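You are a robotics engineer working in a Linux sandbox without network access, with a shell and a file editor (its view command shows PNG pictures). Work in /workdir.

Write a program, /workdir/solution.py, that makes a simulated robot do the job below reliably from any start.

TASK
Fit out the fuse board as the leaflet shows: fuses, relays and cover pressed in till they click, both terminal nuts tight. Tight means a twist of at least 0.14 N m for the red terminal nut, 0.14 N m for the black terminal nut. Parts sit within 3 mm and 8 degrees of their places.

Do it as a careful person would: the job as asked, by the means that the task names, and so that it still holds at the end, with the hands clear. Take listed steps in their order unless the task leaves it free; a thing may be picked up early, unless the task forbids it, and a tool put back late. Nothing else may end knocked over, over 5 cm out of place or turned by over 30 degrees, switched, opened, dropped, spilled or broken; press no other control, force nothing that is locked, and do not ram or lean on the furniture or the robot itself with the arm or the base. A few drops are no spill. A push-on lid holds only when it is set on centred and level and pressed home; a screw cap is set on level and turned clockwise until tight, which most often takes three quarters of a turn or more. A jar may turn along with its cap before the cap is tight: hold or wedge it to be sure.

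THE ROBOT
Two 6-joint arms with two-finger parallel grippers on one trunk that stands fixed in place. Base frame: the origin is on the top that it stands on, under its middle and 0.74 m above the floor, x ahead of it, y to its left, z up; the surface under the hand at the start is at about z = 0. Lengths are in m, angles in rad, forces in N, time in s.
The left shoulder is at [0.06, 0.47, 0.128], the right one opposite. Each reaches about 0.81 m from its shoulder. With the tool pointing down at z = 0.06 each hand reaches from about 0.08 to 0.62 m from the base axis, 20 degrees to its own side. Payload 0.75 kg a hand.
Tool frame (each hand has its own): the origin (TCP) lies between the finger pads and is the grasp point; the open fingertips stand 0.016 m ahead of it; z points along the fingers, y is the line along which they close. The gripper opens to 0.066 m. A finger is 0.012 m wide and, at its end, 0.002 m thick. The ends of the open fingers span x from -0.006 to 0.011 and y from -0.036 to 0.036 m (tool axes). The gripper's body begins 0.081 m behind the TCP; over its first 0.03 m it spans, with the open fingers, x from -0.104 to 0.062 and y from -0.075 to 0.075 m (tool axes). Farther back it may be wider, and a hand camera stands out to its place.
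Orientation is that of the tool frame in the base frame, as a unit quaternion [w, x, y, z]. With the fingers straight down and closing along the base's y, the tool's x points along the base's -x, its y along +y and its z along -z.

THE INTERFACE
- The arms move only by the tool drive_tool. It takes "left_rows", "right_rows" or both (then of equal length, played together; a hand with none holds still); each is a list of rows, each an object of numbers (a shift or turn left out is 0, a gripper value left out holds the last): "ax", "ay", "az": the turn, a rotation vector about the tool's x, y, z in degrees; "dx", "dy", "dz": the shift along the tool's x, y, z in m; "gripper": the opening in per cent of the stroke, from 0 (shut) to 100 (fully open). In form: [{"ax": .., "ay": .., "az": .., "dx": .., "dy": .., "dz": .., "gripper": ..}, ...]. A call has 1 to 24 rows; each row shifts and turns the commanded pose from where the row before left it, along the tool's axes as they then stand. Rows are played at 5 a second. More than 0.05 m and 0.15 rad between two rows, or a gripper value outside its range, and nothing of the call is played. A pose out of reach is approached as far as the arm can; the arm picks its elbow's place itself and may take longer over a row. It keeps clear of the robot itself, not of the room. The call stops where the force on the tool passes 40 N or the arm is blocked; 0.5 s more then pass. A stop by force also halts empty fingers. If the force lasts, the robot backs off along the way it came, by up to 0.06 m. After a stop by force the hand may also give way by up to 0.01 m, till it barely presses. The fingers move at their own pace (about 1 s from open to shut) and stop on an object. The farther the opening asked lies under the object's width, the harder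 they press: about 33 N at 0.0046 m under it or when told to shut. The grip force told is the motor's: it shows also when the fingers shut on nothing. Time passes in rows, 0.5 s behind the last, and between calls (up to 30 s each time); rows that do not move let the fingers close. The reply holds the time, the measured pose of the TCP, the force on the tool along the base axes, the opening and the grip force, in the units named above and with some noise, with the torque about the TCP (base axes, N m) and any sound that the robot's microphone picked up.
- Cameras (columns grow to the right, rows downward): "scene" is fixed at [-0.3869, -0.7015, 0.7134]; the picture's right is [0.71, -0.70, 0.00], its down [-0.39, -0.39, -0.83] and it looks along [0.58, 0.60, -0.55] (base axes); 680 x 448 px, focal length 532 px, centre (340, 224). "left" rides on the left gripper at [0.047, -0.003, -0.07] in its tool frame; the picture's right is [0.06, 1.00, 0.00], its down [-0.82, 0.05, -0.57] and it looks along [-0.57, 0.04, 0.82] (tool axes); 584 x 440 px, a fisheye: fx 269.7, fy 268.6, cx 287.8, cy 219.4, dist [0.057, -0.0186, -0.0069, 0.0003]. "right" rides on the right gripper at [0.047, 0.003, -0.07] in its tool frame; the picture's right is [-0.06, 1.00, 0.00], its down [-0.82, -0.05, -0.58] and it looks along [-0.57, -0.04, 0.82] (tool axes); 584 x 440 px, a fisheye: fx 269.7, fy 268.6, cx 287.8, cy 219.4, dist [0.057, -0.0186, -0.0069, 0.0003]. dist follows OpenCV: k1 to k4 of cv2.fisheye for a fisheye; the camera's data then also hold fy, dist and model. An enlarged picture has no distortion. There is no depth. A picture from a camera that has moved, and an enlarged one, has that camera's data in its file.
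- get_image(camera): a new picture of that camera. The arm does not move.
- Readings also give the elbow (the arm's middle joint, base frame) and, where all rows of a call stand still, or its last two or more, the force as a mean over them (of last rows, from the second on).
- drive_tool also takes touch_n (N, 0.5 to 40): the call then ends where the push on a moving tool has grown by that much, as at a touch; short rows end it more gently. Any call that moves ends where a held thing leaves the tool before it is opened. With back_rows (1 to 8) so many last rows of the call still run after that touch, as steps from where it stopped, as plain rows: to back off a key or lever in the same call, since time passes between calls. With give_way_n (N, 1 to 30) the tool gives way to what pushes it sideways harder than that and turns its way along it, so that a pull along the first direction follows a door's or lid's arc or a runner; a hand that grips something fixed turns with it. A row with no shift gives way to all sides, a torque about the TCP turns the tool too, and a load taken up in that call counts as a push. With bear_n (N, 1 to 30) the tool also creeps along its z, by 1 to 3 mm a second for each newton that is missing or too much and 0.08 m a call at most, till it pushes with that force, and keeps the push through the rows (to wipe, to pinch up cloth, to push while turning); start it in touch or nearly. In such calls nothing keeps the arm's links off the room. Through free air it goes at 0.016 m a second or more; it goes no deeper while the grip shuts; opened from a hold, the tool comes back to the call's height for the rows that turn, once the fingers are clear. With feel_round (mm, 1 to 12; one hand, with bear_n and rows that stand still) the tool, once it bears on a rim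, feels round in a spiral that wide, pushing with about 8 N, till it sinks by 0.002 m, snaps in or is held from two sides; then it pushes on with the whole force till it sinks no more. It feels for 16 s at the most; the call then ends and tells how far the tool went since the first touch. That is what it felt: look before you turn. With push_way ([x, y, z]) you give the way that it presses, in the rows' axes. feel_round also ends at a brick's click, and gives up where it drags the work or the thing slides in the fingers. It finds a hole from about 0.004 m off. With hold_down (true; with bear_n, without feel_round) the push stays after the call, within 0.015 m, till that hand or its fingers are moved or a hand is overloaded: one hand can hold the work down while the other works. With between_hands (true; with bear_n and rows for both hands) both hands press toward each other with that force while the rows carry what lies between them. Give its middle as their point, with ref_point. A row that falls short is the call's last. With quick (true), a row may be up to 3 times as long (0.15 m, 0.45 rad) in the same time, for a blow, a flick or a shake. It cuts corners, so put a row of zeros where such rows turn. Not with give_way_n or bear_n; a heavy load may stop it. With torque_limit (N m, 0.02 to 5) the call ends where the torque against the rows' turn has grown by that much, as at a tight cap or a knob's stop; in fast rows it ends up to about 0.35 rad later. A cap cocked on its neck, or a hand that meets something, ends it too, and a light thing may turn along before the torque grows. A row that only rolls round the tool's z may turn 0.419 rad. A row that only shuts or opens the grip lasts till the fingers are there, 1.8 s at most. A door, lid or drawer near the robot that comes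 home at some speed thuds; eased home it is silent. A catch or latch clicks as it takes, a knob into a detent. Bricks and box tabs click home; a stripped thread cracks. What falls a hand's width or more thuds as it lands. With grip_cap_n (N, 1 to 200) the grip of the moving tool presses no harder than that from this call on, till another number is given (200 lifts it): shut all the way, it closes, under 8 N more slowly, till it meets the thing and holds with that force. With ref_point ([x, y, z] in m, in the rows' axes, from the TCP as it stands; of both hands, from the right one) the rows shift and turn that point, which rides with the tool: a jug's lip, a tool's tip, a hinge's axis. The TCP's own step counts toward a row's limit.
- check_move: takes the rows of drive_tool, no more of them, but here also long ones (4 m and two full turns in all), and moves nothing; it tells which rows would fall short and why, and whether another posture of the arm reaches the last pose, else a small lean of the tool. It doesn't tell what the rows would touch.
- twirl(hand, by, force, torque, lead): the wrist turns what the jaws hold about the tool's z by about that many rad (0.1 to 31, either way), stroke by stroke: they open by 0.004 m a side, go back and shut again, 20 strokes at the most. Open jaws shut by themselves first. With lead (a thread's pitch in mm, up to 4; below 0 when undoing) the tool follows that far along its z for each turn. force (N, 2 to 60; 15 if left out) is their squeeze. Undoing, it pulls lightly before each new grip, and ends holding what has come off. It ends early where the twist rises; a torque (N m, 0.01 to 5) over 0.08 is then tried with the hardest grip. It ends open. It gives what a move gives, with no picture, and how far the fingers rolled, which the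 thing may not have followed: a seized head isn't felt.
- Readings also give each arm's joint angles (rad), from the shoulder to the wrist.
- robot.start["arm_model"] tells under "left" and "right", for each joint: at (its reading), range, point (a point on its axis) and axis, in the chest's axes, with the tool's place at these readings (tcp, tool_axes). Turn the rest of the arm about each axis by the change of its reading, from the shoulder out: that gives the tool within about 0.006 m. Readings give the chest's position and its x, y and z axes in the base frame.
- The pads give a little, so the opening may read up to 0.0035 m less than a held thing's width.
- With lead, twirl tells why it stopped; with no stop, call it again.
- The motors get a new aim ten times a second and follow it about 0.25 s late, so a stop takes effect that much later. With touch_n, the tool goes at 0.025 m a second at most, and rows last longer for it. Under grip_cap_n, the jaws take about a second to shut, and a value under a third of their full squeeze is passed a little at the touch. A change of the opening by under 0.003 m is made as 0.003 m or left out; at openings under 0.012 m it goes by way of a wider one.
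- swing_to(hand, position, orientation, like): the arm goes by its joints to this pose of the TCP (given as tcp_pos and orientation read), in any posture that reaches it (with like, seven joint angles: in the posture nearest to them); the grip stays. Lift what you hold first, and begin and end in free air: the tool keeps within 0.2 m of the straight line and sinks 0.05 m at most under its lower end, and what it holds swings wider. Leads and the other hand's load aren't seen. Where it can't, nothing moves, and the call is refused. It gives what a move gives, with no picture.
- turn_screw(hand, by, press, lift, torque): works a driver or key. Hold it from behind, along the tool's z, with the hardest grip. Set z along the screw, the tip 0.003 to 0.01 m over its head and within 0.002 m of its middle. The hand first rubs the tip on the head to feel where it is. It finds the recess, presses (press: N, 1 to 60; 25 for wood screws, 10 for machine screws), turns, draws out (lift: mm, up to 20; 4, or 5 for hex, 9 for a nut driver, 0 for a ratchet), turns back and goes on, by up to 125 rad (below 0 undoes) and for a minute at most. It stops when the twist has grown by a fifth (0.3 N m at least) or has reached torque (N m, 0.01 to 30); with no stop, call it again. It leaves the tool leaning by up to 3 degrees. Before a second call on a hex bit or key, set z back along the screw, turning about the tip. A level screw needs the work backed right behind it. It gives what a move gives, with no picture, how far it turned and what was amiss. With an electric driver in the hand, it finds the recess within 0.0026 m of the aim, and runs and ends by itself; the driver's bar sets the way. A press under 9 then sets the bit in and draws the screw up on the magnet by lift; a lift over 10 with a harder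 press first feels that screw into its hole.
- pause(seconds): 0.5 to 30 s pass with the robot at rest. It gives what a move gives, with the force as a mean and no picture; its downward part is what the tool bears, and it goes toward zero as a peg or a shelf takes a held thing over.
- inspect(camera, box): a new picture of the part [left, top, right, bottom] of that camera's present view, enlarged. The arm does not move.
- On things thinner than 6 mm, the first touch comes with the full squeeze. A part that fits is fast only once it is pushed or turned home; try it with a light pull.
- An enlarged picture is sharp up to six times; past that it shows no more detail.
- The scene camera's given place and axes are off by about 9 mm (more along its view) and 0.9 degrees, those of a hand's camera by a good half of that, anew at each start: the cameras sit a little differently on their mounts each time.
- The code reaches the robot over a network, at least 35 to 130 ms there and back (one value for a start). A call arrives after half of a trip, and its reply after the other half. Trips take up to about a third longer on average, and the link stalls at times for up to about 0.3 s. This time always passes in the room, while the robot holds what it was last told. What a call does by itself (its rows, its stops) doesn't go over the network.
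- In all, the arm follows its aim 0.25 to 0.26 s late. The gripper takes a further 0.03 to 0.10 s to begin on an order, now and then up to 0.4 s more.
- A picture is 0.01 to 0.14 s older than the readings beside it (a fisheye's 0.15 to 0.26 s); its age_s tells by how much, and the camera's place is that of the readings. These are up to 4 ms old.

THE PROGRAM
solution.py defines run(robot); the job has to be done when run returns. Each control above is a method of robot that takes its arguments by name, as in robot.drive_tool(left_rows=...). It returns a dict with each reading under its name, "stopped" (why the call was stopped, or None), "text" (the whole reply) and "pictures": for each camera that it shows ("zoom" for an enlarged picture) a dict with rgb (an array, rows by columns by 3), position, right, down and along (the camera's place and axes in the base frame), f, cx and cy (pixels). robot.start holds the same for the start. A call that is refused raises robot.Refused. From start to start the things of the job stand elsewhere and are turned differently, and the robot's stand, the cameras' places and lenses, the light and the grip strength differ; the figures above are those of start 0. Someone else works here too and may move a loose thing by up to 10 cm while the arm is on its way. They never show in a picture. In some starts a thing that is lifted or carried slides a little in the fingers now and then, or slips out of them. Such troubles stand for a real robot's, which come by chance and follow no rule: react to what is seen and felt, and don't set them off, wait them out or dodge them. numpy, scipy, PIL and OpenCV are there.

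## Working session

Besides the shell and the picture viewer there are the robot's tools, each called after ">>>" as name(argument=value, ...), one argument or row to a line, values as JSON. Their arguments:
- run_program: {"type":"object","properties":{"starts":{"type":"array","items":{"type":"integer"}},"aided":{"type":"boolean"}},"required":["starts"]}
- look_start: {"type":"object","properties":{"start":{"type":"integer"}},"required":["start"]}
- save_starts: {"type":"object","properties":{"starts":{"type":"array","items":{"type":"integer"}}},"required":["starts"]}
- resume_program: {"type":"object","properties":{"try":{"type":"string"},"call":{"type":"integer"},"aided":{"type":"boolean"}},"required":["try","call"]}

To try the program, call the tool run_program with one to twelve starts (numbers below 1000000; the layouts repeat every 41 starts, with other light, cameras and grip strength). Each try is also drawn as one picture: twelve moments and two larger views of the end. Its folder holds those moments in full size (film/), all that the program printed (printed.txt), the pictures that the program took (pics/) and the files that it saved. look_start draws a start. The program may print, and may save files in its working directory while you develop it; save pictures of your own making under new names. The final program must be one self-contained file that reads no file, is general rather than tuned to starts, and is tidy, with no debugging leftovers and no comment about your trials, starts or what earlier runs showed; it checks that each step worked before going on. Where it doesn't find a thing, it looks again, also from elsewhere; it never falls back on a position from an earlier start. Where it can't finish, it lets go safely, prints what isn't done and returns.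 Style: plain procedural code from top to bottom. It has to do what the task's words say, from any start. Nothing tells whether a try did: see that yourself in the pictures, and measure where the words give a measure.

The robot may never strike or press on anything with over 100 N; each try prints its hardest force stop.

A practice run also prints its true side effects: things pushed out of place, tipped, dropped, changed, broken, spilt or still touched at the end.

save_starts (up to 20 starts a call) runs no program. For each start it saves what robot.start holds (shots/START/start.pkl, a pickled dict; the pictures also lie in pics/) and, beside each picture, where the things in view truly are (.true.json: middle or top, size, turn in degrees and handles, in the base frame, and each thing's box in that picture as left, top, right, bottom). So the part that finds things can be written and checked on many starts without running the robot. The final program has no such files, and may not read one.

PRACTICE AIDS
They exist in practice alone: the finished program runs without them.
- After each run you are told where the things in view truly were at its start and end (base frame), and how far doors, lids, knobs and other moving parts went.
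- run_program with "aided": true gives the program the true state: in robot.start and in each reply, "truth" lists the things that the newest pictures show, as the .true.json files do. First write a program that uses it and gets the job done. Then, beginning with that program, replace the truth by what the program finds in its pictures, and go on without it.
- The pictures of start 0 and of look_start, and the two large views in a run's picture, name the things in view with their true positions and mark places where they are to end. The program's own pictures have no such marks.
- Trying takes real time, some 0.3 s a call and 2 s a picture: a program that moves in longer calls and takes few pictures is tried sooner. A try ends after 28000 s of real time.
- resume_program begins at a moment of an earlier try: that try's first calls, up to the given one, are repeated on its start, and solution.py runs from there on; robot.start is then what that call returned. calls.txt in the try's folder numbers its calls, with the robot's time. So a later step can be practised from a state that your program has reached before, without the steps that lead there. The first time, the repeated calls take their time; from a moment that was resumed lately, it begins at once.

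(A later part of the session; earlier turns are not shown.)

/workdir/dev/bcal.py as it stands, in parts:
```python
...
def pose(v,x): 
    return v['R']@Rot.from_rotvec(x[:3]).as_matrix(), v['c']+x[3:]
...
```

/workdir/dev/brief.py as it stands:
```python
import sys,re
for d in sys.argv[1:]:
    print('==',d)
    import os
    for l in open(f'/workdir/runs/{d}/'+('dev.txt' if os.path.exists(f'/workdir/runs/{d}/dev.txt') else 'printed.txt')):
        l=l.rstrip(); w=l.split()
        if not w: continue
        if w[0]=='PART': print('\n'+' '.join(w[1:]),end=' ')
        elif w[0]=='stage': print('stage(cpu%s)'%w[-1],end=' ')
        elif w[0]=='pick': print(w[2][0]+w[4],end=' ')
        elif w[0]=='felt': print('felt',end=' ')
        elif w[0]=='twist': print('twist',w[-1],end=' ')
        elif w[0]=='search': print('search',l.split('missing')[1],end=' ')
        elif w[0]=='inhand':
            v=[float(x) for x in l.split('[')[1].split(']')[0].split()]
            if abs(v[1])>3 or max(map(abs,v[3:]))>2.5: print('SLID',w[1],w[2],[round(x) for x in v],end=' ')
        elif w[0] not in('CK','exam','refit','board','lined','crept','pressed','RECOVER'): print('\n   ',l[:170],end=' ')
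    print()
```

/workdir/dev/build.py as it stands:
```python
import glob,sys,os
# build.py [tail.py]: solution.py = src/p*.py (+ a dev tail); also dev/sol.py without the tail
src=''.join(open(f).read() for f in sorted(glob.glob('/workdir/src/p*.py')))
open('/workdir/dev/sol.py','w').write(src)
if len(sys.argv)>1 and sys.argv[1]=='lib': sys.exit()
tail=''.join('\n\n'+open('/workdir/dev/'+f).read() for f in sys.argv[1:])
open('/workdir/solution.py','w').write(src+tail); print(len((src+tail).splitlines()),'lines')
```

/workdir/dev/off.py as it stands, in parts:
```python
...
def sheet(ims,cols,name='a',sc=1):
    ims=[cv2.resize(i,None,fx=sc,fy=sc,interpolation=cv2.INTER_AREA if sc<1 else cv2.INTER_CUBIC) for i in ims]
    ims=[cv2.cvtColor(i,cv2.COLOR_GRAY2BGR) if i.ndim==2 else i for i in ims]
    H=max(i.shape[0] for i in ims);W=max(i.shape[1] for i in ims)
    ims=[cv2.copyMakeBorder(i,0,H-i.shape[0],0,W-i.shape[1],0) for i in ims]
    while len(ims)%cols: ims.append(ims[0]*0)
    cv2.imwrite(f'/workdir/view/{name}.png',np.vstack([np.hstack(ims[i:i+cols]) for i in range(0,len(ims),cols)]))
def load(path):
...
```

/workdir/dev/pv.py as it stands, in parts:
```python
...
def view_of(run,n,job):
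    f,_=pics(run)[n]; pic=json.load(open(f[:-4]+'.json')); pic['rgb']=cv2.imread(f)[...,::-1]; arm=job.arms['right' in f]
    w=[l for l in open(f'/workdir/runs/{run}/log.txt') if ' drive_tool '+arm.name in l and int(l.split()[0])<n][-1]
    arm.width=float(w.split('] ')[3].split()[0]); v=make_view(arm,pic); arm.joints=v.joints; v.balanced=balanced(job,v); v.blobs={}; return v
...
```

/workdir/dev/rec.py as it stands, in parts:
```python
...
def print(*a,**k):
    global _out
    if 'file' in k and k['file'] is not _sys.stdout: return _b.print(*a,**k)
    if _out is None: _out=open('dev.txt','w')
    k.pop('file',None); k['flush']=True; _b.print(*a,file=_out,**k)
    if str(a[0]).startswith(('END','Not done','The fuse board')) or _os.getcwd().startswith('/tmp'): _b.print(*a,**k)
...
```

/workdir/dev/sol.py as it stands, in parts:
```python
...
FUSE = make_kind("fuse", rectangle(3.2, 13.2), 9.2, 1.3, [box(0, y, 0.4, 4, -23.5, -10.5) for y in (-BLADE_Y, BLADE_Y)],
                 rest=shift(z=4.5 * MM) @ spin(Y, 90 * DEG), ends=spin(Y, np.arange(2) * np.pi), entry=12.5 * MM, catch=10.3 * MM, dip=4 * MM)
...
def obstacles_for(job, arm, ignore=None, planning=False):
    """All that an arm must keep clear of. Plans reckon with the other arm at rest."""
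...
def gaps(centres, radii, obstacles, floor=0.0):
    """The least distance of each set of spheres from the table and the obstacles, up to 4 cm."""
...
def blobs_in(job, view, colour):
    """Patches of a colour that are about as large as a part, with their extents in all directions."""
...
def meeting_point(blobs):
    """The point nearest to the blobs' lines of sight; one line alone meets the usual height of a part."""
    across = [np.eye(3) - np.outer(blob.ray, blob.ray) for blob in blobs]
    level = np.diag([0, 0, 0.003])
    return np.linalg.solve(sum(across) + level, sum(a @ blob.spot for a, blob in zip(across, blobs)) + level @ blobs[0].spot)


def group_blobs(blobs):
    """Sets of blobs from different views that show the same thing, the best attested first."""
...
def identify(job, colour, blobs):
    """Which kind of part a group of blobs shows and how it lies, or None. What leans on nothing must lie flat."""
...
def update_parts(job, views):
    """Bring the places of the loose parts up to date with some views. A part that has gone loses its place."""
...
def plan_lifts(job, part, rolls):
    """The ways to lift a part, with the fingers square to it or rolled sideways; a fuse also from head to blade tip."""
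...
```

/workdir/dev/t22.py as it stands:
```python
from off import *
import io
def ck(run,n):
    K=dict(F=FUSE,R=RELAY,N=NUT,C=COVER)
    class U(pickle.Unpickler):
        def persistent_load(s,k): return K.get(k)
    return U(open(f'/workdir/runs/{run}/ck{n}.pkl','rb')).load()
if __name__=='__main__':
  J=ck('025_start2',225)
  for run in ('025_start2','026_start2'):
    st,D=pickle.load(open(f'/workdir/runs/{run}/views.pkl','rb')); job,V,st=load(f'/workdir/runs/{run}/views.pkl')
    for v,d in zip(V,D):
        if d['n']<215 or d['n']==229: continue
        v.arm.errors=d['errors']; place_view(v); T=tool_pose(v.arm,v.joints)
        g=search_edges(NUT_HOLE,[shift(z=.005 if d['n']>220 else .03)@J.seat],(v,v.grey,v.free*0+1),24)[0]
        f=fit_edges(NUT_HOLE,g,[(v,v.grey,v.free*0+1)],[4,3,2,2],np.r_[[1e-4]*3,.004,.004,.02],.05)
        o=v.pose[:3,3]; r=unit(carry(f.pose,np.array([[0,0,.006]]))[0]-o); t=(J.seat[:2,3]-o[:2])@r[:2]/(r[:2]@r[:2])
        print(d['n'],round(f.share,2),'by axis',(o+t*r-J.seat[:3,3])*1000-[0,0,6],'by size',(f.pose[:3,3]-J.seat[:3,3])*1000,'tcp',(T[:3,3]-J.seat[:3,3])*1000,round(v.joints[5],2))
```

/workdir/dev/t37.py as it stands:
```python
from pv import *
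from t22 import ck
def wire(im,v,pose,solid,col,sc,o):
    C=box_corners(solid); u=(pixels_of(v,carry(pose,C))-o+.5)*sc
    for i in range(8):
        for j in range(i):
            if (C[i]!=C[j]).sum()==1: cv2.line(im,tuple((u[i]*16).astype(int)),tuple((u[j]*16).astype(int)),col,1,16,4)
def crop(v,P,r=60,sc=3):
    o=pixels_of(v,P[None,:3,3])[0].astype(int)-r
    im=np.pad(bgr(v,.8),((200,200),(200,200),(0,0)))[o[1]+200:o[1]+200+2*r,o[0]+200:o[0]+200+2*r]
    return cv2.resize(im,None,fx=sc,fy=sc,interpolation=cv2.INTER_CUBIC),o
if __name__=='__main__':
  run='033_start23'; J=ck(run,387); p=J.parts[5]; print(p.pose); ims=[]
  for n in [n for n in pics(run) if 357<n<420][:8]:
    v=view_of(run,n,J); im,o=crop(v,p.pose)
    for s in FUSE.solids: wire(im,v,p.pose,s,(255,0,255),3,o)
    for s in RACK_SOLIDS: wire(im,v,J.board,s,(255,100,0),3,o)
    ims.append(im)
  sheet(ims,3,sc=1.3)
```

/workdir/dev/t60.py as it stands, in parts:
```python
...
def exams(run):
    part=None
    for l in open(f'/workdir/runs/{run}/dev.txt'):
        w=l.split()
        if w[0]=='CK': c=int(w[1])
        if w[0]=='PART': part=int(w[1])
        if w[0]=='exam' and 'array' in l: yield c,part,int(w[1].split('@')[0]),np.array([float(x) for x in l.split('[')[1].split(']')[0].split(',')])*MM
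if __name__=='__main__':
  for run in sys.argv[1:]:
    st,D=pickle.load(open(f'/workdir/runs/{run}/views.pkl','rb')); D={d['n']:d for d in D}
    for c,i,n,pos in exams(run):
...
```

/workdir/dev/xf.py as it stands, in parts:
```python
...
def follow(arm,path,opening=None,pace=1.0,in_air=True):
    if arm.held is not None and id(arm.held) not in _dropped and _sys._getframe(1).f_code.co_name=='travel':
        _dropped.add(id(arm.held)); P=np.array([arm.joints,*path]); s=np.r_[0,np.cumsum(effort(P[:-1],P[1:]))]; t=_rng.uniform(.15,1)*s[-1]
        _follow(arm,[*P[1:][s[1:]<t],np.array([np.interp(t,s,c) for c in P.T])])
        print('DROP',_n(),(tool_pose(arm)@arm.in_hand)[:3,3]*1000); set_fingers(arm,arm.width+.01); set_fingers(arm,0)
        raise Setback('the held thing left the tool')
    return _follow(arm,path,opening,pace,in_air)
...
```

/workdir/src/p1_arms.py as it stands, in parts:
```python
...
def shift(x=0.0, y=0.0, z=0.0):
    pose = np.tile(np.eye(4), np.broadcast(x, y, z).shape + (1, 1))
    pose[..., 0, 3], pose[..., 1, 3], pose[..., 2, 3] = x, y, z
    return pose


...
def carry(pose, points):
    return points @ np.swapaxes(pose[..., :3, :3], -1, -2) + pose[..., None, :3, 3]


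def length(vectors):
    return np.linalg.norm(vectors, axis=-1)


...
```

```bash
cd /workdir/dev; python3 brief.py 041_start{38,39,42,44} | grep -v "^$" | cut -c1-200 | sed 's/Setback with the//; s/the held thing left the tool/DROPPED/'
```

```text
== 041_start38
search  [] 
3 green fuse 26@63 stage(cpu3) l3.5 
    DROP 53@111 [176.53 138.    40.04] 
     green fuse: DROPPED. 
3 green fuse 57@116 search  [] stage(cpu4) l3.2 l5.4 SLID 106@179 0.76 [0, 0, 0, 1, 0, 3] 
    RESULT the green fuse True 
7 orange fuse 119@202 stage(cpu4) l3.3 
    DROP 134@230 [121.97  46.16 148.22] 
     orange fuse: DROPPED. 
7 orange fuse 138@235 search  [] stage(cpu5) l3.2 l6.0 
    RESULT the orange fuse True 
8 cream relay 233@322 r1.8 SLID 246@347 0.65 [0, 0, 0, -3, 0, 0] 
    DROP 247@351 [ 257.68 -109.66  120.85] 
     cream relay: DROPPED. 
8 cream relay 251@356 search  [] stage(cpu10) r1.7 r4.8 
     cream relay: it is not where it was. 
8 cream relay 300@452 stage(cpu6) r1.6 stage(cpu10) r1.6 stage(cpu10) r1.6 stage(cpu5) r1.5 r3.8 felt 
    RESULT the cream relay True 
9 black relay 477@683 l3.1 
    DROP 497@722 [361.4  -37.49 149.04] 
     black relay: DROPPED. 
9 black relay 501@727 search  [] search  [] stage(cpu9) r1.9 felt 
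    RESULT the black relay True 
10 black terminal nut 572@881 r2.1 SLID 592@910 1.0 [0, 0, 0, -3, 0, 0] 
    DROP 594@912 [ 266.11 -162.82   75.93] 
     black terminal nut: DROPPED. 
10 black terminal nut 598@918 search  [] stage(cpu8) r2.1 
     black terminal nut: it does not get tight. 
10 black terminal nut 812@1337 stage(cpu8) r2.1 felt felt 
     black terminal nut: it does not get tight. 
10 black terminal nut 1034@1776 stage(cpu7) r2.0 felt 
     black terminal nut: it does not get tight. 
10 black terminal nut 1244@2202 stage(cpu8) r2.1 
     black terminal nut: it does not get tight. SLID 1451@2614 0.65 [-2, 1, 0, -2, -3, -2] 
    RESULT the black terminal nut False 
11 red terminal nut 1455@2620 stage(cpu17) r2.5 
    DROP 1567@2686 [ 149.   -318.66   47.21] 
     red terminal nut: DROPPED. 
11 red terminal nut 1571@2691 search  [] stage(cpu11) r2.3 
     red terminal nut: it is not where it was. 
11 red terminal nut 1684@2739 stage(cpu7) r3.2 
     red terminal nut: it does not get tight. 
11 red terminal nut 1925@3156 stage(cpu7) r3.2 felt felt 
     red terminal nut: it does not get tight. SLID 2166@3595 0.95 [-2, -2, 0, 2, -3, -2] 
11 red terminal nut 2170@3601 stage(cpu8) r2.4 r2.3 
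     red terminal nut: it does not get tight. SLID 2425@4039 0.95 [-2, -2, 0, 1, -3, -2] 
    RESULT the red terminal nut False 
    Not done: ['the black terminal nut', 'the red terminal nut'] 
    END t 4045.1 calls 2429 pics 192 {'thud': 1, 'pop': 0, 'crack': 0, 'left the tool': 0, 'snap': 4} setbacks 15 MB 259 cpu 358 
== 041_start39
search  [] 
0 blue fuse 32@85 l5.4 
    DROP 49@124 [386.85   7.03  86.27] 
     blue fuse: DROPPED. 
0 blue fuse 53@129 search  [] stage(cpu11) l6.8 l5.3 SLID 110@210 1.0 [0, 0, 0, 1, 0, -3] 
    RESULT the blue fuse True 
7 orange fuse 119@222 r6.1 
    DROP 141@256 [ 295.56 -135.39  121.21] 
     orange fuse: DROPPED. 
7 orange fuse 145@262 search  [] stage(cpu5) r6.7 
    TIPS 193@334 True 
    RESULT the orange fuse True 
8 cream relay 193@334 l3.7 
    DROP 208@365 [ 335.06 -143.12  125.22] 
     cream relay: DROPPED. 
8 cream relay 212@370 search  [] stage(cpu13) r2.5 felt felt felt 
     cream relay: it does not go in. 
8 cream relay 283@552 stage(cpu16) r3.0 SLID 306@618 0.65 [0, 0, 1, 1, 0, 3] 
     cream relay: it does not go in. 
8 cream relay 350@682 stage(cpu23) r3.8 felt SLID 382@777 0.62 [1, -1, 0, 1, 2, -3] felt felt 
     cream relay: it does not go in. 
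8 cream relay 405@834 stage(cpu14) r3.1 felt 
     cream relay: it does not go in. 
    RESULT the cream relay False 
9 black relay 475@977 r3.5 
    DROP 495@1018 [426.74  -1.16 188.17] 
     black relay: DROPPED. 
9 black relay 499@1023 search  [] stage(cpu12) l1.6 stage(cpu14) r1.2 r1.9 felt felt 
     black relay: it does not go in. 
9 black relay 622@1311 stage(cpu7) l2.6 r5.3 felt 
    RESULT the black relay True 
10 black terminal nut 693@1439 search  [] r2.5 
    DROP 715@1469 [ 335.23 -392.91   71.06] 
     black terminal nut: DROPPED. 
10 black terminal nut 719@1474 search  [] stage(cpu8) r2.3 felt twist True 
    RESULT the black terminal nut True 
11 red terminal nut 972@1723 r2.5 
     red terminal nut: it is not where it was. 
11 red terminal nut 981@1738 stage(cpu6) r2.4 
    DROP 1194@1792 [ 395.19 -210.34   78.58] 
     red terminal nut: DROPPED. 
11 red terminal nut 1198@1797 search  [] stage(cpu48) r2.7 felt felt twist True 
    RESULT the red terminal nut True 
    Not done: ['the cream relay'] 
    END t 2249.6 calls 1378 pics 208 {'thud': 3, 'pop': 0, 'crack': 0, 'left the tool': 0, 'snap': 3} setbacks 12 MB 324 cpu 401 
== 041_start42
search  [] 
3 green fuse 44@129 stage(cpu10) l6.5 
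    DROP 63@167 [252.78 105.27  49.86] 
     green fuse: DROPPED. 
3 green fuse 67@172 search  [] stage(cpu10) l4.1 l5.5 
    TIPS 139@280 True 
    RESULT the green fuse True 
7 orange fuse 139@280 stage(cpu9) l3.2 
    DROP 156@314 [206.68  33.77  39.59] 
     orange fuse: DROPPED. 
7 orange fuse 160@319 search  [] stage(cpu7) l3.8 l5.4 
    RESULT the orange fuse True 
8 cream relay 212@404 l2.8 
    DROP 227@429 [334.8   23.88 146.96] 
     cream relay: DROPPED. 
8 cream relay 231@434 search  [] stage(cpu10) l4.4 felt 
    RESULT the cream relay True 
9 black relay 257@500 l3.0 SLID 272@522 0.76 [0, -3, 0, 1, 0, 1] 
    DROP 273@526 [310.39   7.89 136.24] 
     black relay: DROPPED. 
9 black relay 277@531 search  ['blackrelay'] 
     black relay: it is not to be seen. 
    RESULT the black relay False 
10 black terminal nut 364@791 r2.2 
    DROP 378@817 [ 423.93 -158.91  106.09] 
     black terminal nut: DROPPED. 
10 black terminal nut 382@822 search  ['blackrelay'] stage(cpu9) r2.1 twist True 
    RESULT the black terminal nut True 
11 red terminal nut 495@1042 r2.2 
    DROP 511@1068 [324.68 -67.93 113.97] 
     red terminal nut: DROPPED. 
11 red terminal nut 515@1073 search  [] stage(cpu90) r4.8 
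     red terminal nut: the fingers did not get it. 
11 red terminal nut 577@1283 search  [] search  [] stage(cpu134) r3.8 
     red terminal nut: it is not on its stud. 
11 red terminal nut 627@1404 search  [] search  [] stage(cpu59) r3.8 felt 
     red terminal nut: it is not on its stud. 
11 red terminal nut 729@1710 search  [] stage(cpu7) r2.8 
     red terminal nut: the fingers did not get it. 
    RESULT the red terminal nut False 
    Not done: ['the black relay', 'the red terminal nut'] 
    END t 1860.4 calls 979 pics 186 {'thud': 2, 'pop': 0, 'crack': 0, 'left the tool': 0, 'snap': 3} setbacks 11 MB 547 cpu 769 
== 041_start44
search  [] 
1 red fuse 55@134 l5.6 
    DROP 71@169 [409.68 206.55 125.94] 
     red fuse: DROPPED. 
1 red fuse 75@174 search  [] stage(cpu7) l3.2 l5.3 
    RESULT the red fuse True 
5 green fuse 147@260 stage(cpu8) l3.6 
    DROP 274@297 [242.94 326.05  44.43] 
     green fuse: DROPPED. 
5 green fuse 278@302 search  [] stage(cpu8) l3.6 stage(cpu11) l3.4 l5.6 
    RESULT the green fuse True 
8 cream relay 544@440 l3.1 
    DROP 571@463 [248.38 247.89 154.94] 
     cream relay: DROPPED. 
8 cream relay 575@468 search  [] stage(cpu2) r4.1 felt 
    RESULT the cream relay True 
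9 black relay 619@572 l2.4 
    DROP 639@603 [470.57 371.14  92.18] 
     black relay: DROPPED. 
9 black relay 643@608 search  [] stage(cpu6) l1.6 l3.9 felt 
    RESULT the black relay True 
10 black terminal nut 704@708 l2.5 
    DROP 720@736 [308.15   5.65 140.88] 
     black terminal nut: DROPPED. 
10 black terminal nut 724@741 search  [] stage(cpu37) r2.2 SLID 745@809 0.95 [0, -2, 0, 3, 0, -1] felt 
     black terminal nut: it does not get tight. 
10 black terminal nut 895@1204 stage(cpu36) r3.7 
     black terminal nut: it does not get tight. 
10 black terminal nut 1056@1644 stage(cpu29) r3.0 
     black terminal nut: it does not get tight. 
10 black terminal nut 1226@2094 stage(cpu27) r2.4 r2.3 felt 
     black terminal nut: it does not get tight. 
    RESULT the black terminal nut False 
11 red terminal nut 1406@2577 r2.7 
    DROP 1422@2601 [423.49 -39.03  85.35] 
     red terminal nut: DROPPED. 
11 red terminal nut 1426@2606 search  [] stage(cpu10) r2.8 felt 
     red terminal nut: it does not get tight. 
11 red terminal nut 1590@3039 stage(cpu10) r2.8 felt 
     red terminal nut: it does not get tight. 
11 red terminal nut 1761@3466 stage(cpu11) r2.7 felt 
     red terminal nut: it does not get tight. 
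11 red terminal nut 1923@3891 stage(cpu16) r2.8 felt 
     red terminal nut: it does not get tight. 
    RESULT the red terminal nut False 
    Not done: ['the black terminal nut', 'the red terminal nut'] 
    END t 4333.6 calls 2096 pics 167 {'thud': 2, 'pop': 0, 'crack': 0, 'left the tool': 0, 'snap': 4} setbacks 14 MB 349 cpu 410 
```

```bash
cd /workdir/dev; python3 brief.py 041_start{45,49,51,54} | grep -v "^$" | cut -c1-200 | sed 's/Setback with the//; s/the held thing left the tool/DROPPED/' | grep -v DROPPED
```

```text
== 041_start45
search  [] 
3 green fuse 37@96 l5.5 
    DROP 53@132 [394.64  42.41 122.97] 
3 green fuse 57@138 search  [] stage(cpu5) l7.8 stage(cpu4) l3.2 l5.5 
    TIPS 141@283 True 
    RESULT the green fuse True 
7 orange fuse 141@283 stage(cpu6) l3.5 
    DROP 178@318 [ 84.62 124.91  38.99] 
7 orange fuse 182@324 search  [] stage(cpu4) l3.3 l5.5 
    TIPS 296@419 True 
    RESULT the orange fuse True 
8 cream relay 296@419 l3.5 
     cream relay: it is not where it was. 
8 cream relay 311@442 stage(cpu3) l3.6 
    DROP 396@482 [279.11 -96.68 143.41] 
8 cream relay 400@488 search  [] 
    TIPS 420@528 True 
    RESULT the cream relay True 
9 black relay 420@528 l3.5 
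    DROP 436@557 [433.27 141.16  90.11] 
9 black relay 440@562 search  ['blackrelay'] 
     black relay: it is not to be seen. 
    RESULT the black relay False 
10 black terminal nut 519@801 r2.8 
    DROP 542@829 [ 198.28 -205.6   105.69] 
10 black terminal nut 546@834 search  ['blackrelay'] stage(cpu31) r2.1 twist True 
    RESULT the black terminal nut True 
11 red terminal nut 775@1094 r2.1 
    DROP 789@1122 [ 303.79 -130.04  130.16] 
11 red terminal nut 793@1127 search  ['blackrelay'] stage(cpu39) r2.7 
     red terminal nut: it does not get tight. 
11 red terminal nut 1005@1568 stage(cpu34) r2.3 
     red terminal nut: it does not get tight. 
11 red terminal nut 1226@2013 stage(cpu35) r4.5 
     red terminal nut: it does not get tight. 
11 red terminal nut 1451@2451 stage(cpu36) r2.4 r2.1 felt 
     red terminal nut: it does not get tight. 
    RESULT the red terminal nut False 
    Not done: ['the black relay', 'the red terminal nut'] 
    END t 2947.3 calls 1697 pics 149 {'thud': 3, 'pop': 0, 'crack': 0, 'left the tool': 0, 'snap': 3} setbacks 12 MB 358 cpu 418 
== 041_start49
search  [] 
0 blue fuse 37@96 stage(cpu5) l3.4 
    DROP 67@132 [173.01 108.1   36.31] 
0 blue fuse 71@137 search  [] stage(cpu5) l3.2 l5.2 
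    TIPS 154@247 True 
    RESULT the blue fuse True 
5 green fuse 154@247 l6.4 
    DROP 172@277 [333.87 -26.73  78.33] 
5 green fuse 176@283 search  [] stage(cpu5) r3.3 r5.3 
    TIPS 240@398 True 
    RESULT the green fuse True 
8 cream relay 240@398 l3.8 
    DROP 255@428 [ 324.08 -124.73  290.43] 
8 cream relay 259@433 search  [] stage(cpu29) r5.4 r1.7 felt 
     cream relay: it does not go in. 
8 cream relay 348@623 stage(cpu6) r1.7 
     cream relay: it is not where it was. 
8 cream relay 368@644 stage(cpu5) r3.8 felt 
    RESULT the cream relay True 
9 black relay 401@724 r3.5 
    DROP 425@771 [124.21 103.93 252.28] 
9 black relay 429@778 search  [] stage(cpu4) r1.3 r4.2 
     black relay: it does not go in. 
9 black relay 550@968 stage(cpu3) r5.8 SLID 589@1017 0.73 [0, 0, 1, -5, 0, 1] r3.8 felt 
    RESULT the black relay True 
10 black terminal nut 625@1091 r3.2 
    DROP 646@1118 [ 256.1  -460.93   73.23] 
10 black terminal nut 650@1123 search  [] stage(cpu32) r2.7 twist True 
    RESULT the black terminal nut True 
11 red terminal nut 916@1391 r2.4 
    DROP 932@1414 [ 362.31 -203.51  122.89] 
11 red terminal nut 936@1419 search  [] stage(cpu6) r2.4 
     red terminal nut: it does not get tight. 
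11 red terminal nut 1085@1833 stage(cpu6) r2.4 
     red terminal nut: it does not get tight. 
11 red terminal nut 1230@2234 stage(cpu4) r2.3 
     red terminal nut: it does not get tight. SLID 1370@2626 1.0 [0, 0, 0, 0, -3, 0] 
11 red terminal nut 1374@2632 stage(cpu7) r2.4 felt 
     red terminal nut: it does not get tight. 
    RESULT the red terminal nut False 
    Not done: ['the red terminal nut'] 
    END t 3071.0 calls 1523 pics 175 {'thud': 4, 'pop': 0, 'crack': 0, 'left the tool': 0, 'snap': 4} setbacks 13 MB 301 cpu 265 
== 041_start51
search  [] 
3 green fuse 38@109 stage(cpu4) l3.6 
    DROP 55@142 [495.52 176.38  87.4 ] 
3 green fuse 59@148 search  [] stage(cpu4) l4.1 l5.3 
    TIPS 128@257 True 
    RESULT the green fuse True 
7 orange fuse 128@257 stage(cpu6) r4.1 
    DROP 145@296 [278.34 -11.93  78.09] 
7 orange fuse 149@301 search  [] stage(cpu7) r3.4 l5.4 
    RESULT the orange fuse True 
8 cream relay 205@408 l2.7 
    DROP 219@432 [308.03  19.58 114.94] 
8 cream relay 223@438 search  [] stage(cpu8) l1.3 stage(cpu9) r1.3 l5.6 felt 
    RESULT the cream relay True 
9 black relay 296@589 l3.6 
    DROP 312@611 [311.39 394.59  98.38] 
9 black relay 316@617 search  [] stage(cpu2) l1.5 stage(cpu8) l1.3 l4.1 felt 
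     black relay: it does not go in. 
9 black relay 436@859 search  [] stage(cpu3) l3.0 SLID 453@894 0.65 [1, 1, 0, 0, 0, -5] felt 
     black relay: it does not go in. 
9 black relay 487@955 stage(cpu12) l1.6 stage(cpu4) l1.3 stage(cpu10) r1.4 r4.1 
     black relay: something is in the fingers' way. 
9 black relay 587@1191 stage(cpu3) r8.1 felt felt felt 
     black relay: it does not go in. 
    RESULT the black relay False 
10 black terminal nut 652@1358 r2.3 
    DROP 668@1378 [ 320.7  -111.59   80.45] 
10 black terminal nut 672@1383 search  [] stage(cpu16) r2.0 twist True 
    RESULT the black terminal nut True 
11 red terminal nut 787@1633 r2.5 
    DROP 801@1654 [264.61 -91.23 106.23] 
11 red terminal nut 805@1659 search  [] stage(cpu32) r2.1 twist True 
    RESULT the red terminal nut True 
    Not done: ['the black relay'] 
    END t 1905.7 calls 905 pics 187 {'thud': 2, 'pop': 0, 'crack': 0, 'left the tool': 0, 'snap': 3} setbacks 10 MB 299 cpu 322 
== 041_start54
search  [] 
1 red fuse 40@115 l6.0 
    DROP 60@154 [530.83 104.24  60.52] 
1 red fuse 64@159 search  [] stage(cpu2) 
     red fuse: the fingers cannot get at it. 
1 red fuse 70@171 stage(cpu3) 
     red fuse: the fingers cannot get at it. 
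1 red fuse 70@171 stage(cpu2) 
     red fuse: the fingers cannot get at it. 
1 red fuse 70@171 stage(cpu3) 
     red fuse: the fingers cannot get at it. 
    RESULT the red fuse False 
4 yellow fuse 70@171 l6.3 
    DROP 87@215 [256.67 105.24  84.26] 
4 yellow fuse 91@221 search  [] stage(cpu23) l3.4 l6.3 
     yellow fuse: it is not where it was. 
4 yellow fuse 143@315 stage(cpu4) l3.2 
     yellow fuse: it is not where it was. 
4 yellow fuse 169@354 stage(cpu4) l3.3 
     yellow fuse: it is not where it was. 
4 yellow fuse 187@385 stage(cpu5) l4.0 
     yellow fuse: it is not where it was. 
    RESULT the yellow fuse False 
8 cream relay 205@416 l3.3 
    DROP 220@441 [395.51   6.48 139.46] 
8 cream relay 224@446 search  ['creamrelay'] 
     cream relay: it is not to be seen. 
    RESULT the cream relay False 
9 black relay 304@692 l3.9 
    DROP 320@730 [428.69 -34.73 147.14] 
9 black relay 324@735 search  ['creamrelay'] stage(cpu5) r2.3 SLID 347@792 0.83 [0, 0, -1, 3, 0, 1] felt 
    RESULT the black relay True 
10 black terminal nut 357@821 r2.2 
    DROP 371@844 [ 355.33 -154.49   90.36] 
10 black terminal nut 375@850 search  ['creamrelay', 'blackterminal nut'] 
     black terminal nut: it is not to be seen. 
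    RESULT the black terminal nut False 
11 red terminal nut 459@1078 r2.4 
    DROP 476@1102 [ 352.06 -278.83   68.25] 
11 red terminal nut 480@1107 search  ['creamrelay', 'blackterminal nut'] stage(cpu7) r2.2 twist True 
    RESULT the red terminal nut True 
    Not done: ['the red fuse', 'the yellow fuse', 'the cream relay', 'the black terminal nut'] 
    END t 1361.3 calls 644 pics 141 {'thud': 0, 'pop': 0, 'crack': 0, 'left the tool': 0, 'snap': 1} setbacks 16 MB 439 cpu 320 
```

```bash
cd /workdir/dev; cat > t69.py <<'E'
"""crops of the last two views of each exam after a drop, with the believed pose"""
from t60 import *
def cases(runs,kinds):
  for run in runs:
    st,D=pickle.load(open(f'/workdir/runs/{run}/views.pkl','rb')); D={d['n']:d for d in D}
    L=[l.split() for l in open(f'/workdir/runs/{run}/dev.txt')]; drop=None
    drops=[int(w[1].split('@')[0]) for w in L if w and w[0]=='DROP']; done=set()
    for c,i,n,pos in exams(run):
        d=[x for x in drops if x<c][-1:] 
        if i not in kinds or not d or c-d[0]>6 or i in done: continue
        done.add(i); J=ck(run,c); ns=[m for m in D if c<m<=n and D[m]['tag']=='glance'][-3:]
        for m in ns: J.arms[D[m]['arm']=='right'].errors=D[m]['errors']
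        yield run,n,J,J.parts[i],pos,[view_of(run,m,J) for m in ns]
RUNS=['041_start%d'%s for s in (38,39,42,44,45,49,51,54)]
if __name__=='__main__':
  ims=[]
  for run,n,J,p,pos,V in cases(RUNS,[int(a) for a in sys.argv[1:]]):
    B=[b for v in V for b in blobs_in(J,v,p.colour) if length(np.cross(b.ray,pos-b.spot))<.02]; G=group_blobs(B)
    r=identify(J,p.colour,G[0]) if G else None
    print(run,n,p.colour,pos*1000,r and (meeting_point(G[0])[2]*1000,r.pose[2,:4]*[1,1,1,1000],round(r.misfit,2),round(r.sureness,3)))
    for v in V[-2:]:
        im,o=crop(v,shift(*pos),44,3)
        for s in r.kind.solids[1:] if r else (): wire(im,v,r.pose,s,(255,0,255),3,o)
        cv2.putText(im,f'{run[-2:]} {n}',(3,16),0,.55,(0,255,255),2); ims.append(im)
  sheet(ims,6)
E
python3 build.py lib; python3 t69.py 10 11
```

```text
041_start38 606 black [ 147.47 -126.98   10.  ] (np.float64(3.85219655905356), array([ 0.,  0.,  1., 10.]), np.float64(0.82), np.float64(0.2))
041_start38 1583 red [ 107.66 -337.6    10.  ] (np.float64(3.99753884689206), array([ 0.,  0.,  1., 10.]), np.float64(0.8), np.float64(0.2))
041_start39 727 black [ 335.36 -389.93   10.  ] (np.float64(6.747532413436134), array([ 0.,  0.,  1., 10.]), np.float64(0.84), np.float64(0.2))
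041_start39 1270 red [ 397.26 -184.05   30.27] (np.float64(30.454508276961562), array([-0.16, -0.5 ,  0.85, 30.49]), np.float64(1.5), np.float64(0.0))
041_start42 390 black [ 393.22 -257.83   10.  ] (np.float64(5.195847075858194), array([ 0.,  0.,  1., 10.]), np.float64(0.96), np.float64(0.2))
041_start42 559 red [323.47 -82.74  31.15] (np.float64(30.40643276565086), array([ 0.36,  0.07,  0.93, 30.44]), np.float64(1.4), np.float64(0.0))
041_start44 733 black [272.71   9.26  10.  ] (np.float64(6.738241347429917), array([0. , 0. , 1. , 9.5]), np.float64(0.41), np.float64(0.2))
041_start44 1436 red [424.52 -69.81  10.  ] (np.float64(6.1669508462831395), array([ 0.,  0.,  1., 10.]), np.float64(0.4), np.float64(0.2))
041_start45 557 black [ 201.67 -204.94   10.  ] (np.float64(6.381254898242188), array([ 0.,  0.,  1., 10.]), np.float64(1.05), np.float64(0.2))
041_start45 801 red [ 272.8  -216.75   10.  ] (np.float64(5.665056351966738), array([ 0.,  0.,  1., 10.]), np.float64(0.33), np.float64(0.2))
041_start49 662 black [ 256.52 -464.77   10.  ] (np.float64(7.428636971875304), array([ 0.,  0.,  1., 10.]), np.float64(0.91), np.float64(0.2))
041_start49 944 red [ 517.67 -184.34   10.  ] (np.float64(6.045707803944173), array([ 0.,  0.,  1., 10.]), np.float64(0.33), np.float64(0.2))
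041_start51 680 black [ 315.77 -181.62   10.  ] (np.float64(6.2800132453182975), array([ 0.,  0.,  1., 10.]), np.float64(0.87), np.float64(0.2))
041_start51 813 red [265.96 -90.01  10.  ] (np.float64(7.513644275538824), array([ 0.,  0.,  1., 10.]), np.float64(0.32), np.float64(0.2))
041_start54 488 red [ 354.82 -278.34   10.  ] (np.float64(9.45923389299222), array([ 0.,  0.,  1., 10.]), np.float64(0.32), np.float64(0.2))
```

View /workdir/view/a.png

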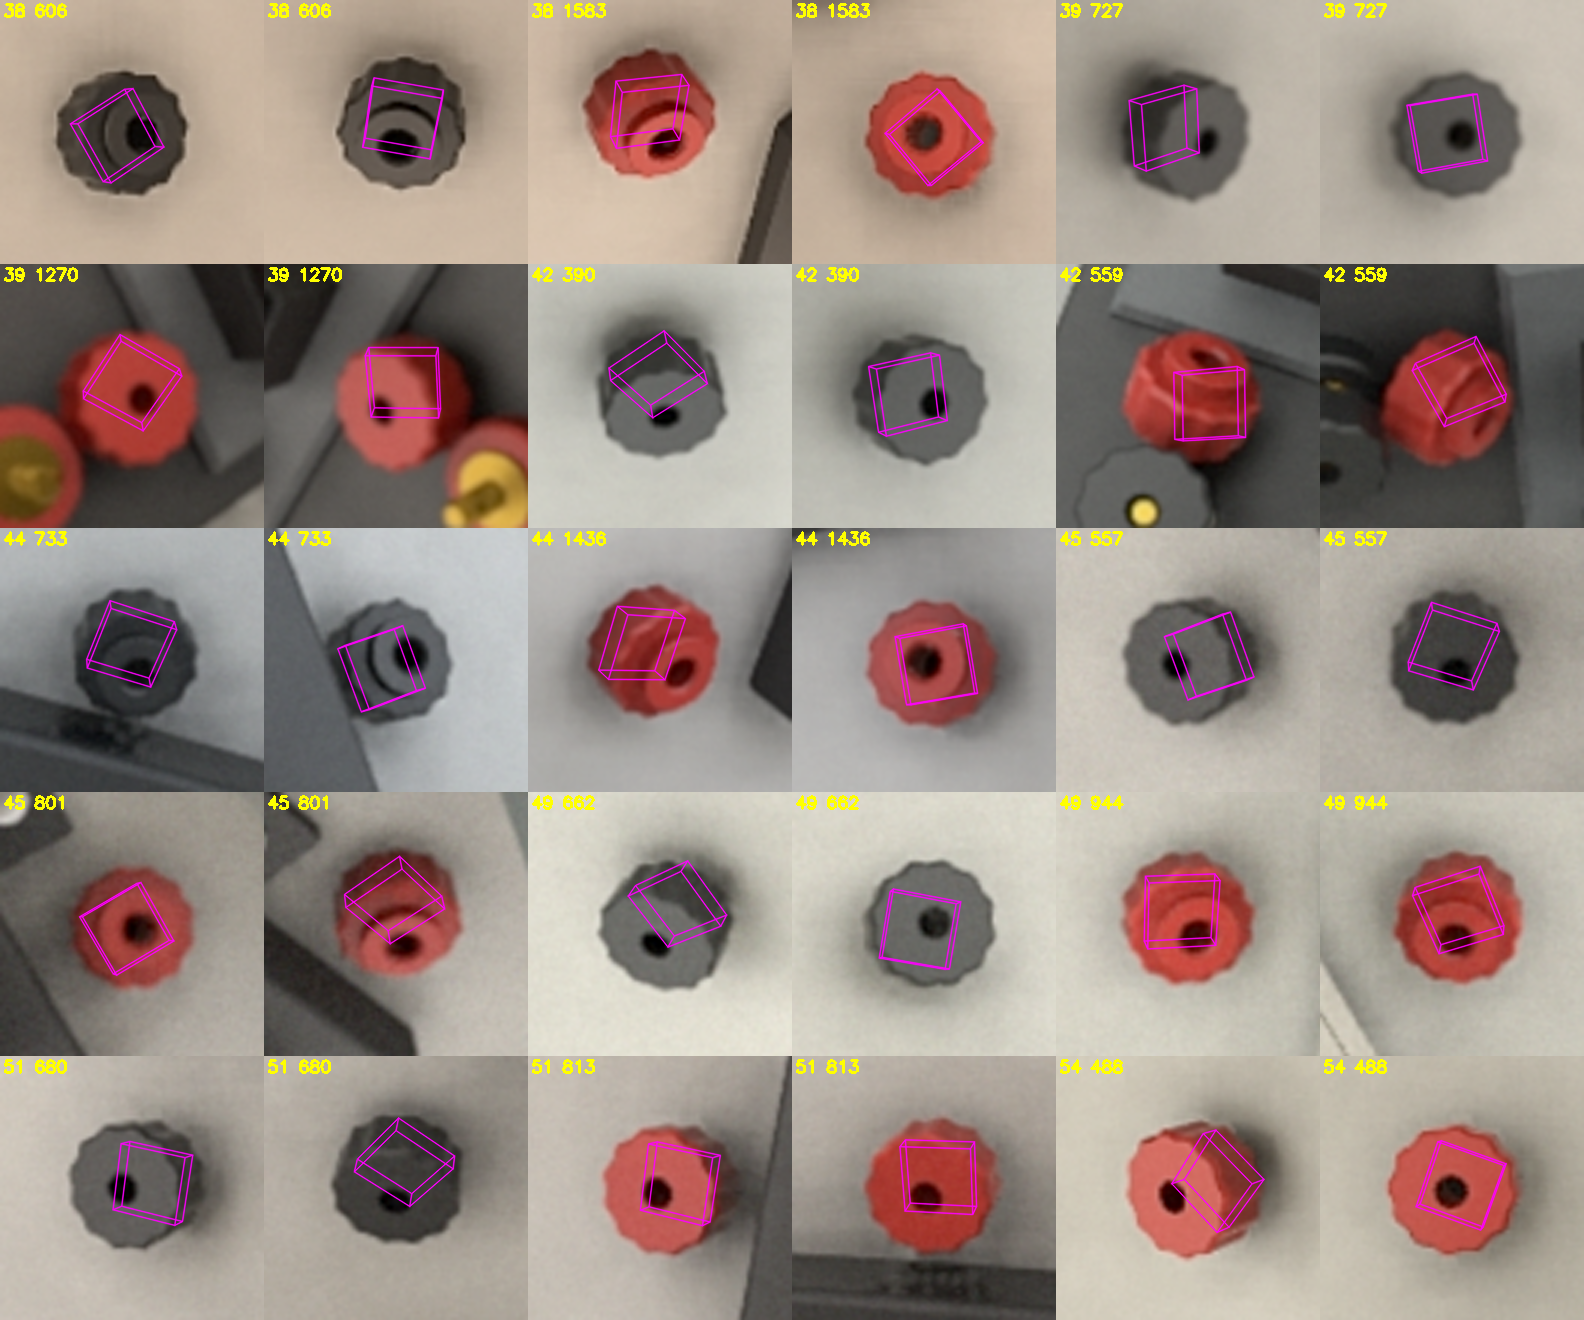

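```bash
cd /workdir/dev; sed -n '/DROP 60/,/RESULT the yellow/p' ../runs/041_start54/dev.txt | grep -v -E "^CK|RECOVER|inhand" | cut -c1-170 | head -60; cat > t70.py <<'E'
from t37 import *
run='041_start54'; J=ck(run,70); p=J.parts[1]; print(p.pose, J.fixtures['leaflet'][0])
for a in J.arms: a.robot=Record(check_move=lambda **k:dict(text=''),Refused=KeyError)
print(gaps(carry(p.pose,FUSE.skin)[None],0,obstacles_for(J,J.arms[0],p,True),-1))
L=plan_lifts(J,p,[0]); print([round(l.cost,1) for l in L]); L=plan_lifts(J,p,[-15,15]); print([round(l.cost,1) for l in L])
E
python3 t70.py; python3 pv.py 041_start54 66-70 140-170
```

```text
DROP 60@154 [530.83 104.24  60.52]
Setback with the red fuse: the held thing left the tool.
PART 1 red fuse 64@159
  search 70@171 21 missing []
  exam 70@171 (array([613.65,   4.98,   5.24]), 'zaxis', array([-0.1 ,  0.99,  0.  ]), 'sure', 0.06, 'flat', False)
  stage None cpu 2
Setback with the red fuse: the fingers cannot get at it.
PART 1 red fuse 70@171
  exam 70@171 (array([613.65,   4.98,   5.24]), 'zaxis', array([-0.1 ,  0.99,  0.  ]), 'sure', 0.06, 'flat', False)
  stage None cpu 3
Setback with the red fuse: the fingers cannot get at it.
PART 1 red fuse 70@171
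  exam 70@171 (array([613.65,   4.98,   5.24]), 'zaxis', array([-0.1 ,  0.99,  0.  ]), 'sure', 0.06, 'flat', False)
  stage None cpu 2
Setback with the red fuse: the fingers cannot get at it.
PART 1 red fuse 70@171
  exam 70@171 (array([613.65,   4.98,   5.24]), 'zaxis', array([-0.1 ,  0.99,  0.  ]), 'sure', 0.06, 'flat', False)
  stage None cpu 3
Setback with the red fuse: the fingers cannot get at it.
RESULT the red fuse False
PART 4 yellow fuse 70@171
  exam 74@191 (array([232.55, 182.38,   4.5 ]), 'zaxis', array([1.  , 0.03, 0.  ]), 'sure', 0.12, 'flat', True)
  pick 74@191 left cost 6.3 [164.45  -0.    73.22 -15.38   0.     5.78] 0.041
    refit [-0.76  0.48  0.1   1.21 -0.75  1.82] w 0.0278
DROP 87@215 [256.67 105.24  84.26]
Setback with the yellow fuse: the held thing left the tool.
PART 4 yellow fuse 91@221
  search 95@229 27 missing []
  exam 99@237 (array([258.19,  59.39,  14.5 ]), 'zaxis', array([ 0.91,  0.41, -0.  ]), 'sure', 0.1, 'flat', True)
  stage [-48.26  94.9  -94.9  225.   100.    14.5 ] cpu 23
  pick 114@237 left cost 3.4 [-76.59  76.59  64.26  -0.   -13.5   11.52] 0.021
    refit [ 0.   -1.4   0.   -0.21 -0.08  0.64] w 0.0078
  exam 138@306 (array([237.01, 102.7 ,   4.5 ]), 'zaxis', array([-0.64,  0.77,  0.  ]), 'sure', 0.0, 'flat', True)
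  pick 139@306 left cost 6.3 [169.69  -0.    60.09 -14.83   0.     6.39] 0.041
Setback with the yellow fuse: it is not where it was.
PART 4 yellow fuse 143@315
  exam 158@342 (array([234.42, 102.64,   4.5 ]), 'zaxis', array([-0.37, -0.93, -0.  ]), 'sure', 0.0, 'flat', True)
  stage [ -0.   -90.01  -0.   225.   125.     4.5 ] cpu 4
  pick 167@342 left cost 3.2 [-127.29    0.    127.29   13.3    -0.      6.  ] 0.041
Setback with the yellow fuse: it is not where it was.
PART 4 yellow fuse 169@354
  exam 180@377 (array([234.86, 102.33,   4.5 ]), 'zaxis', array([-0.64,  0.77,  0.  ]), 'sure', 0.0, 'flat', True)
  stage [-46.73  80.93  46.73 225.    50.     4.5 ] cpu 4
  pick 185@377 left cost 3.3 [127.29  -0.   127.29 -13.3    0.    -3.  ] 0.041
Setback with the yellow fuse: it is not where it was.
PART 4 yellow fuse 187@385
  exam 197@407 (array([236.75, 102.83,   4.5 ]), 'zaxis', array([-0.67,  0.74,  0.  ]), 'sure', 0.0, 'flat', True)
  stage [-23.51  87.76  23.51 225.   125.     4.5 ] cpu 5
  pick 203@407 left cost 4.0 [103.25  -0.   147.46 -12.33   0.   -10.87] 0.041
Setback with the yellow fuse: it is not where it was.
RESULT the yellow fuse False
[[-0.   -0.99 -0.1   0.61]
 [ 0.   -0.1   0.99  0.  ]
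 [-1.    0.    0.    0.01]
 [ 0.    0.    0.    1.  ]] [[ 0.01  0.45 -0.89  0.54]
 [-1.    0.01 -0.01 -0.17]
 [ 0.    0.89  0.45  0.  ]
 [ 0.    0.    0.    1.  ]]
[-0.05]
[]
[]
```

View /workdir/view/a.png

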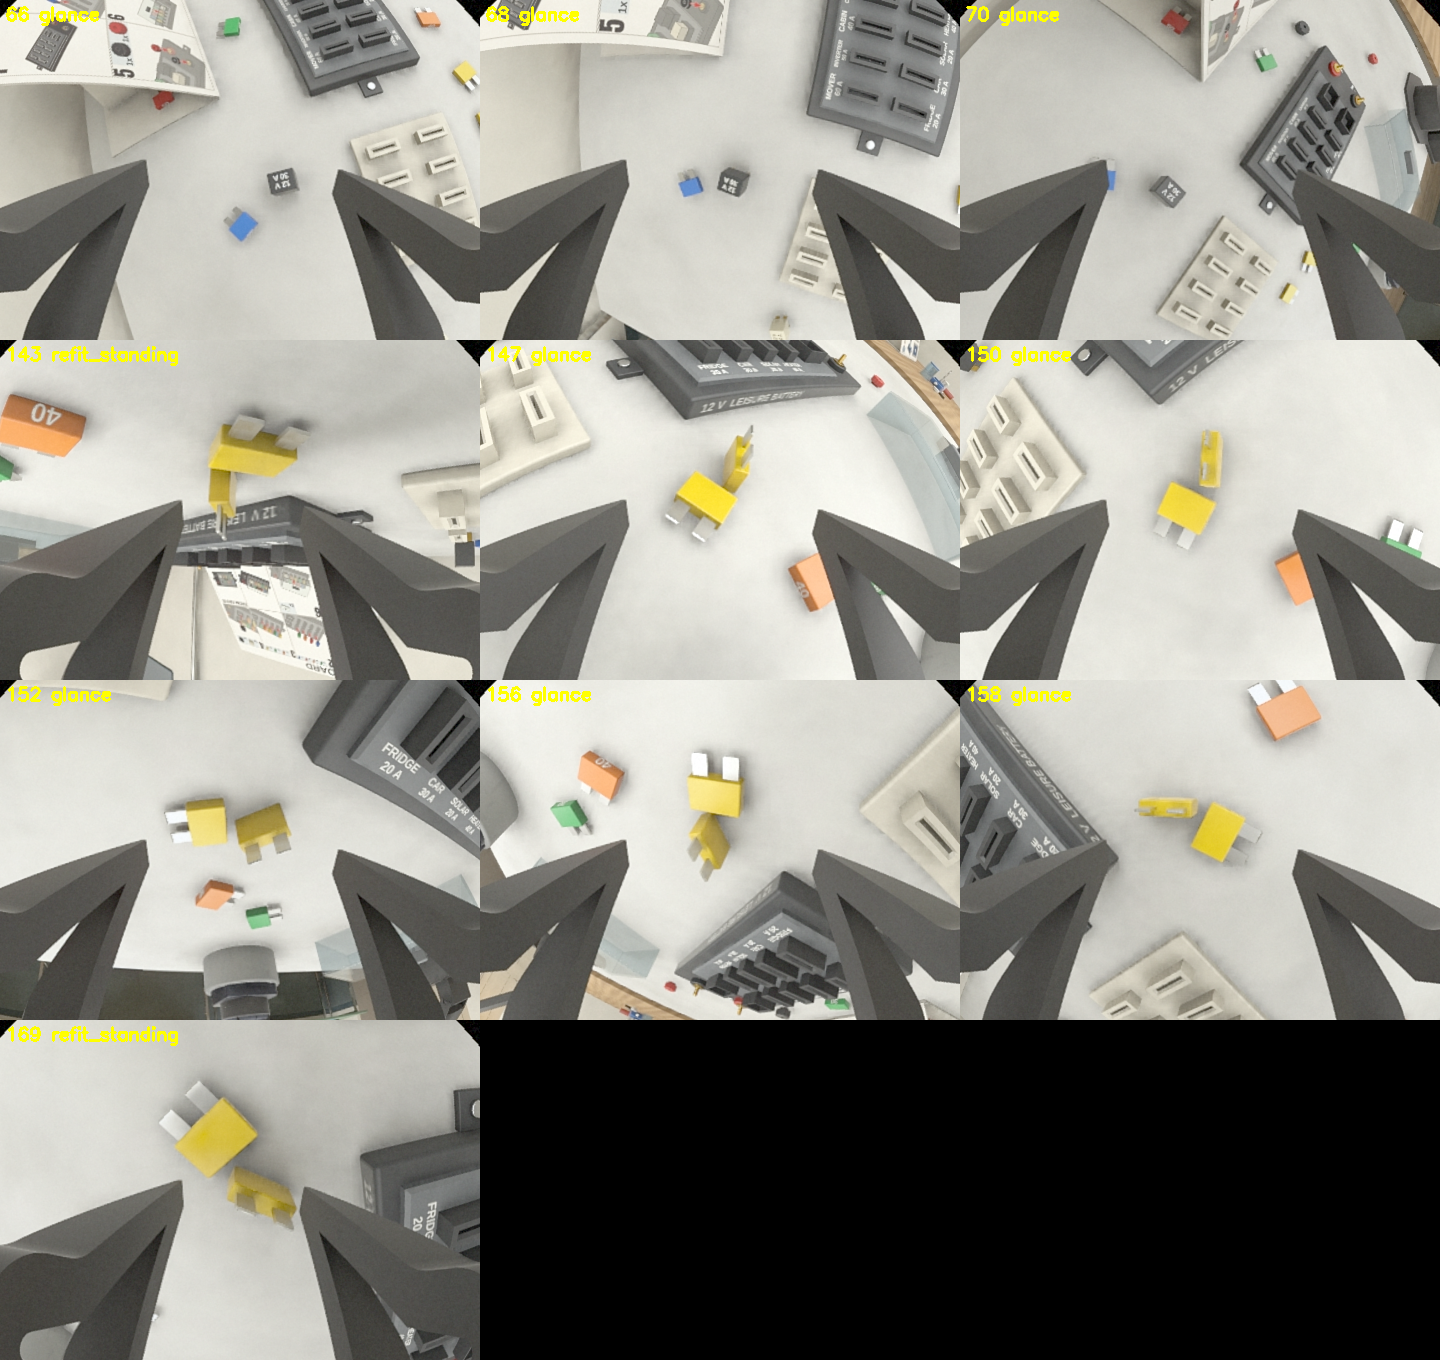

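```bash
cd /workdir/dev; cat > t71.py <<'E'
from t37 import *
run='041_start54'; J=ck(run,91); st,D=pickle.load(open(f'/workdir/runs/{run}/views.pkl','rb')); D={d['n']:d for d in D}
show=lambda:print([None if p.pose is None else p.pose[:3,3]*1000 for p in J.parts if p.colour=='yellow'])
show(); ns=[n for n in D if 91<n<=99]; print(ns); V=[]
for n in ns:
    J.arms[D[n]['arm']=='right'].errors=D[n]['errors']; v=view_of(run,n,J); v.target=np.zeros(3); V.append(v)
    print(n,[(b.spot*1000) for b in blobs_in(J,v,'yellow')])
for W in (V[:1],V[:2],V[2:4]): update_parts(J,W); show()
E
python3 t71.py; python3 pv.py 041_start54 91-99
```

```text
[None, array([229.7 , 114.19,   4.5 ])]
[93, 95, 97, 99]
93 [array([258.18,  58.21,  12.  ]), array([229.13, 121.2 ,  12.  ])]
95 [array([262.1 ,  58.61,  12.  ]), array([224.61, 116.69,  12.  ])]
97 [array([262.03,  59.02,  12.  ]), array([222.14, 114.02,  12.  ])]
99 [array([230.09, 115.45,  12.  ]), array([256.38,  57.3 ,  12.  ])]
[None, array([229.7 , 114.19,   4.5 ])]
[array([259.04,  59.85,  14.5 ]), array([229.7 , 114.19,   4.5 ])]
[array([258.15,  59.28,  14.5 ]), array([227.01, 117.29,   4.5 ])]
```

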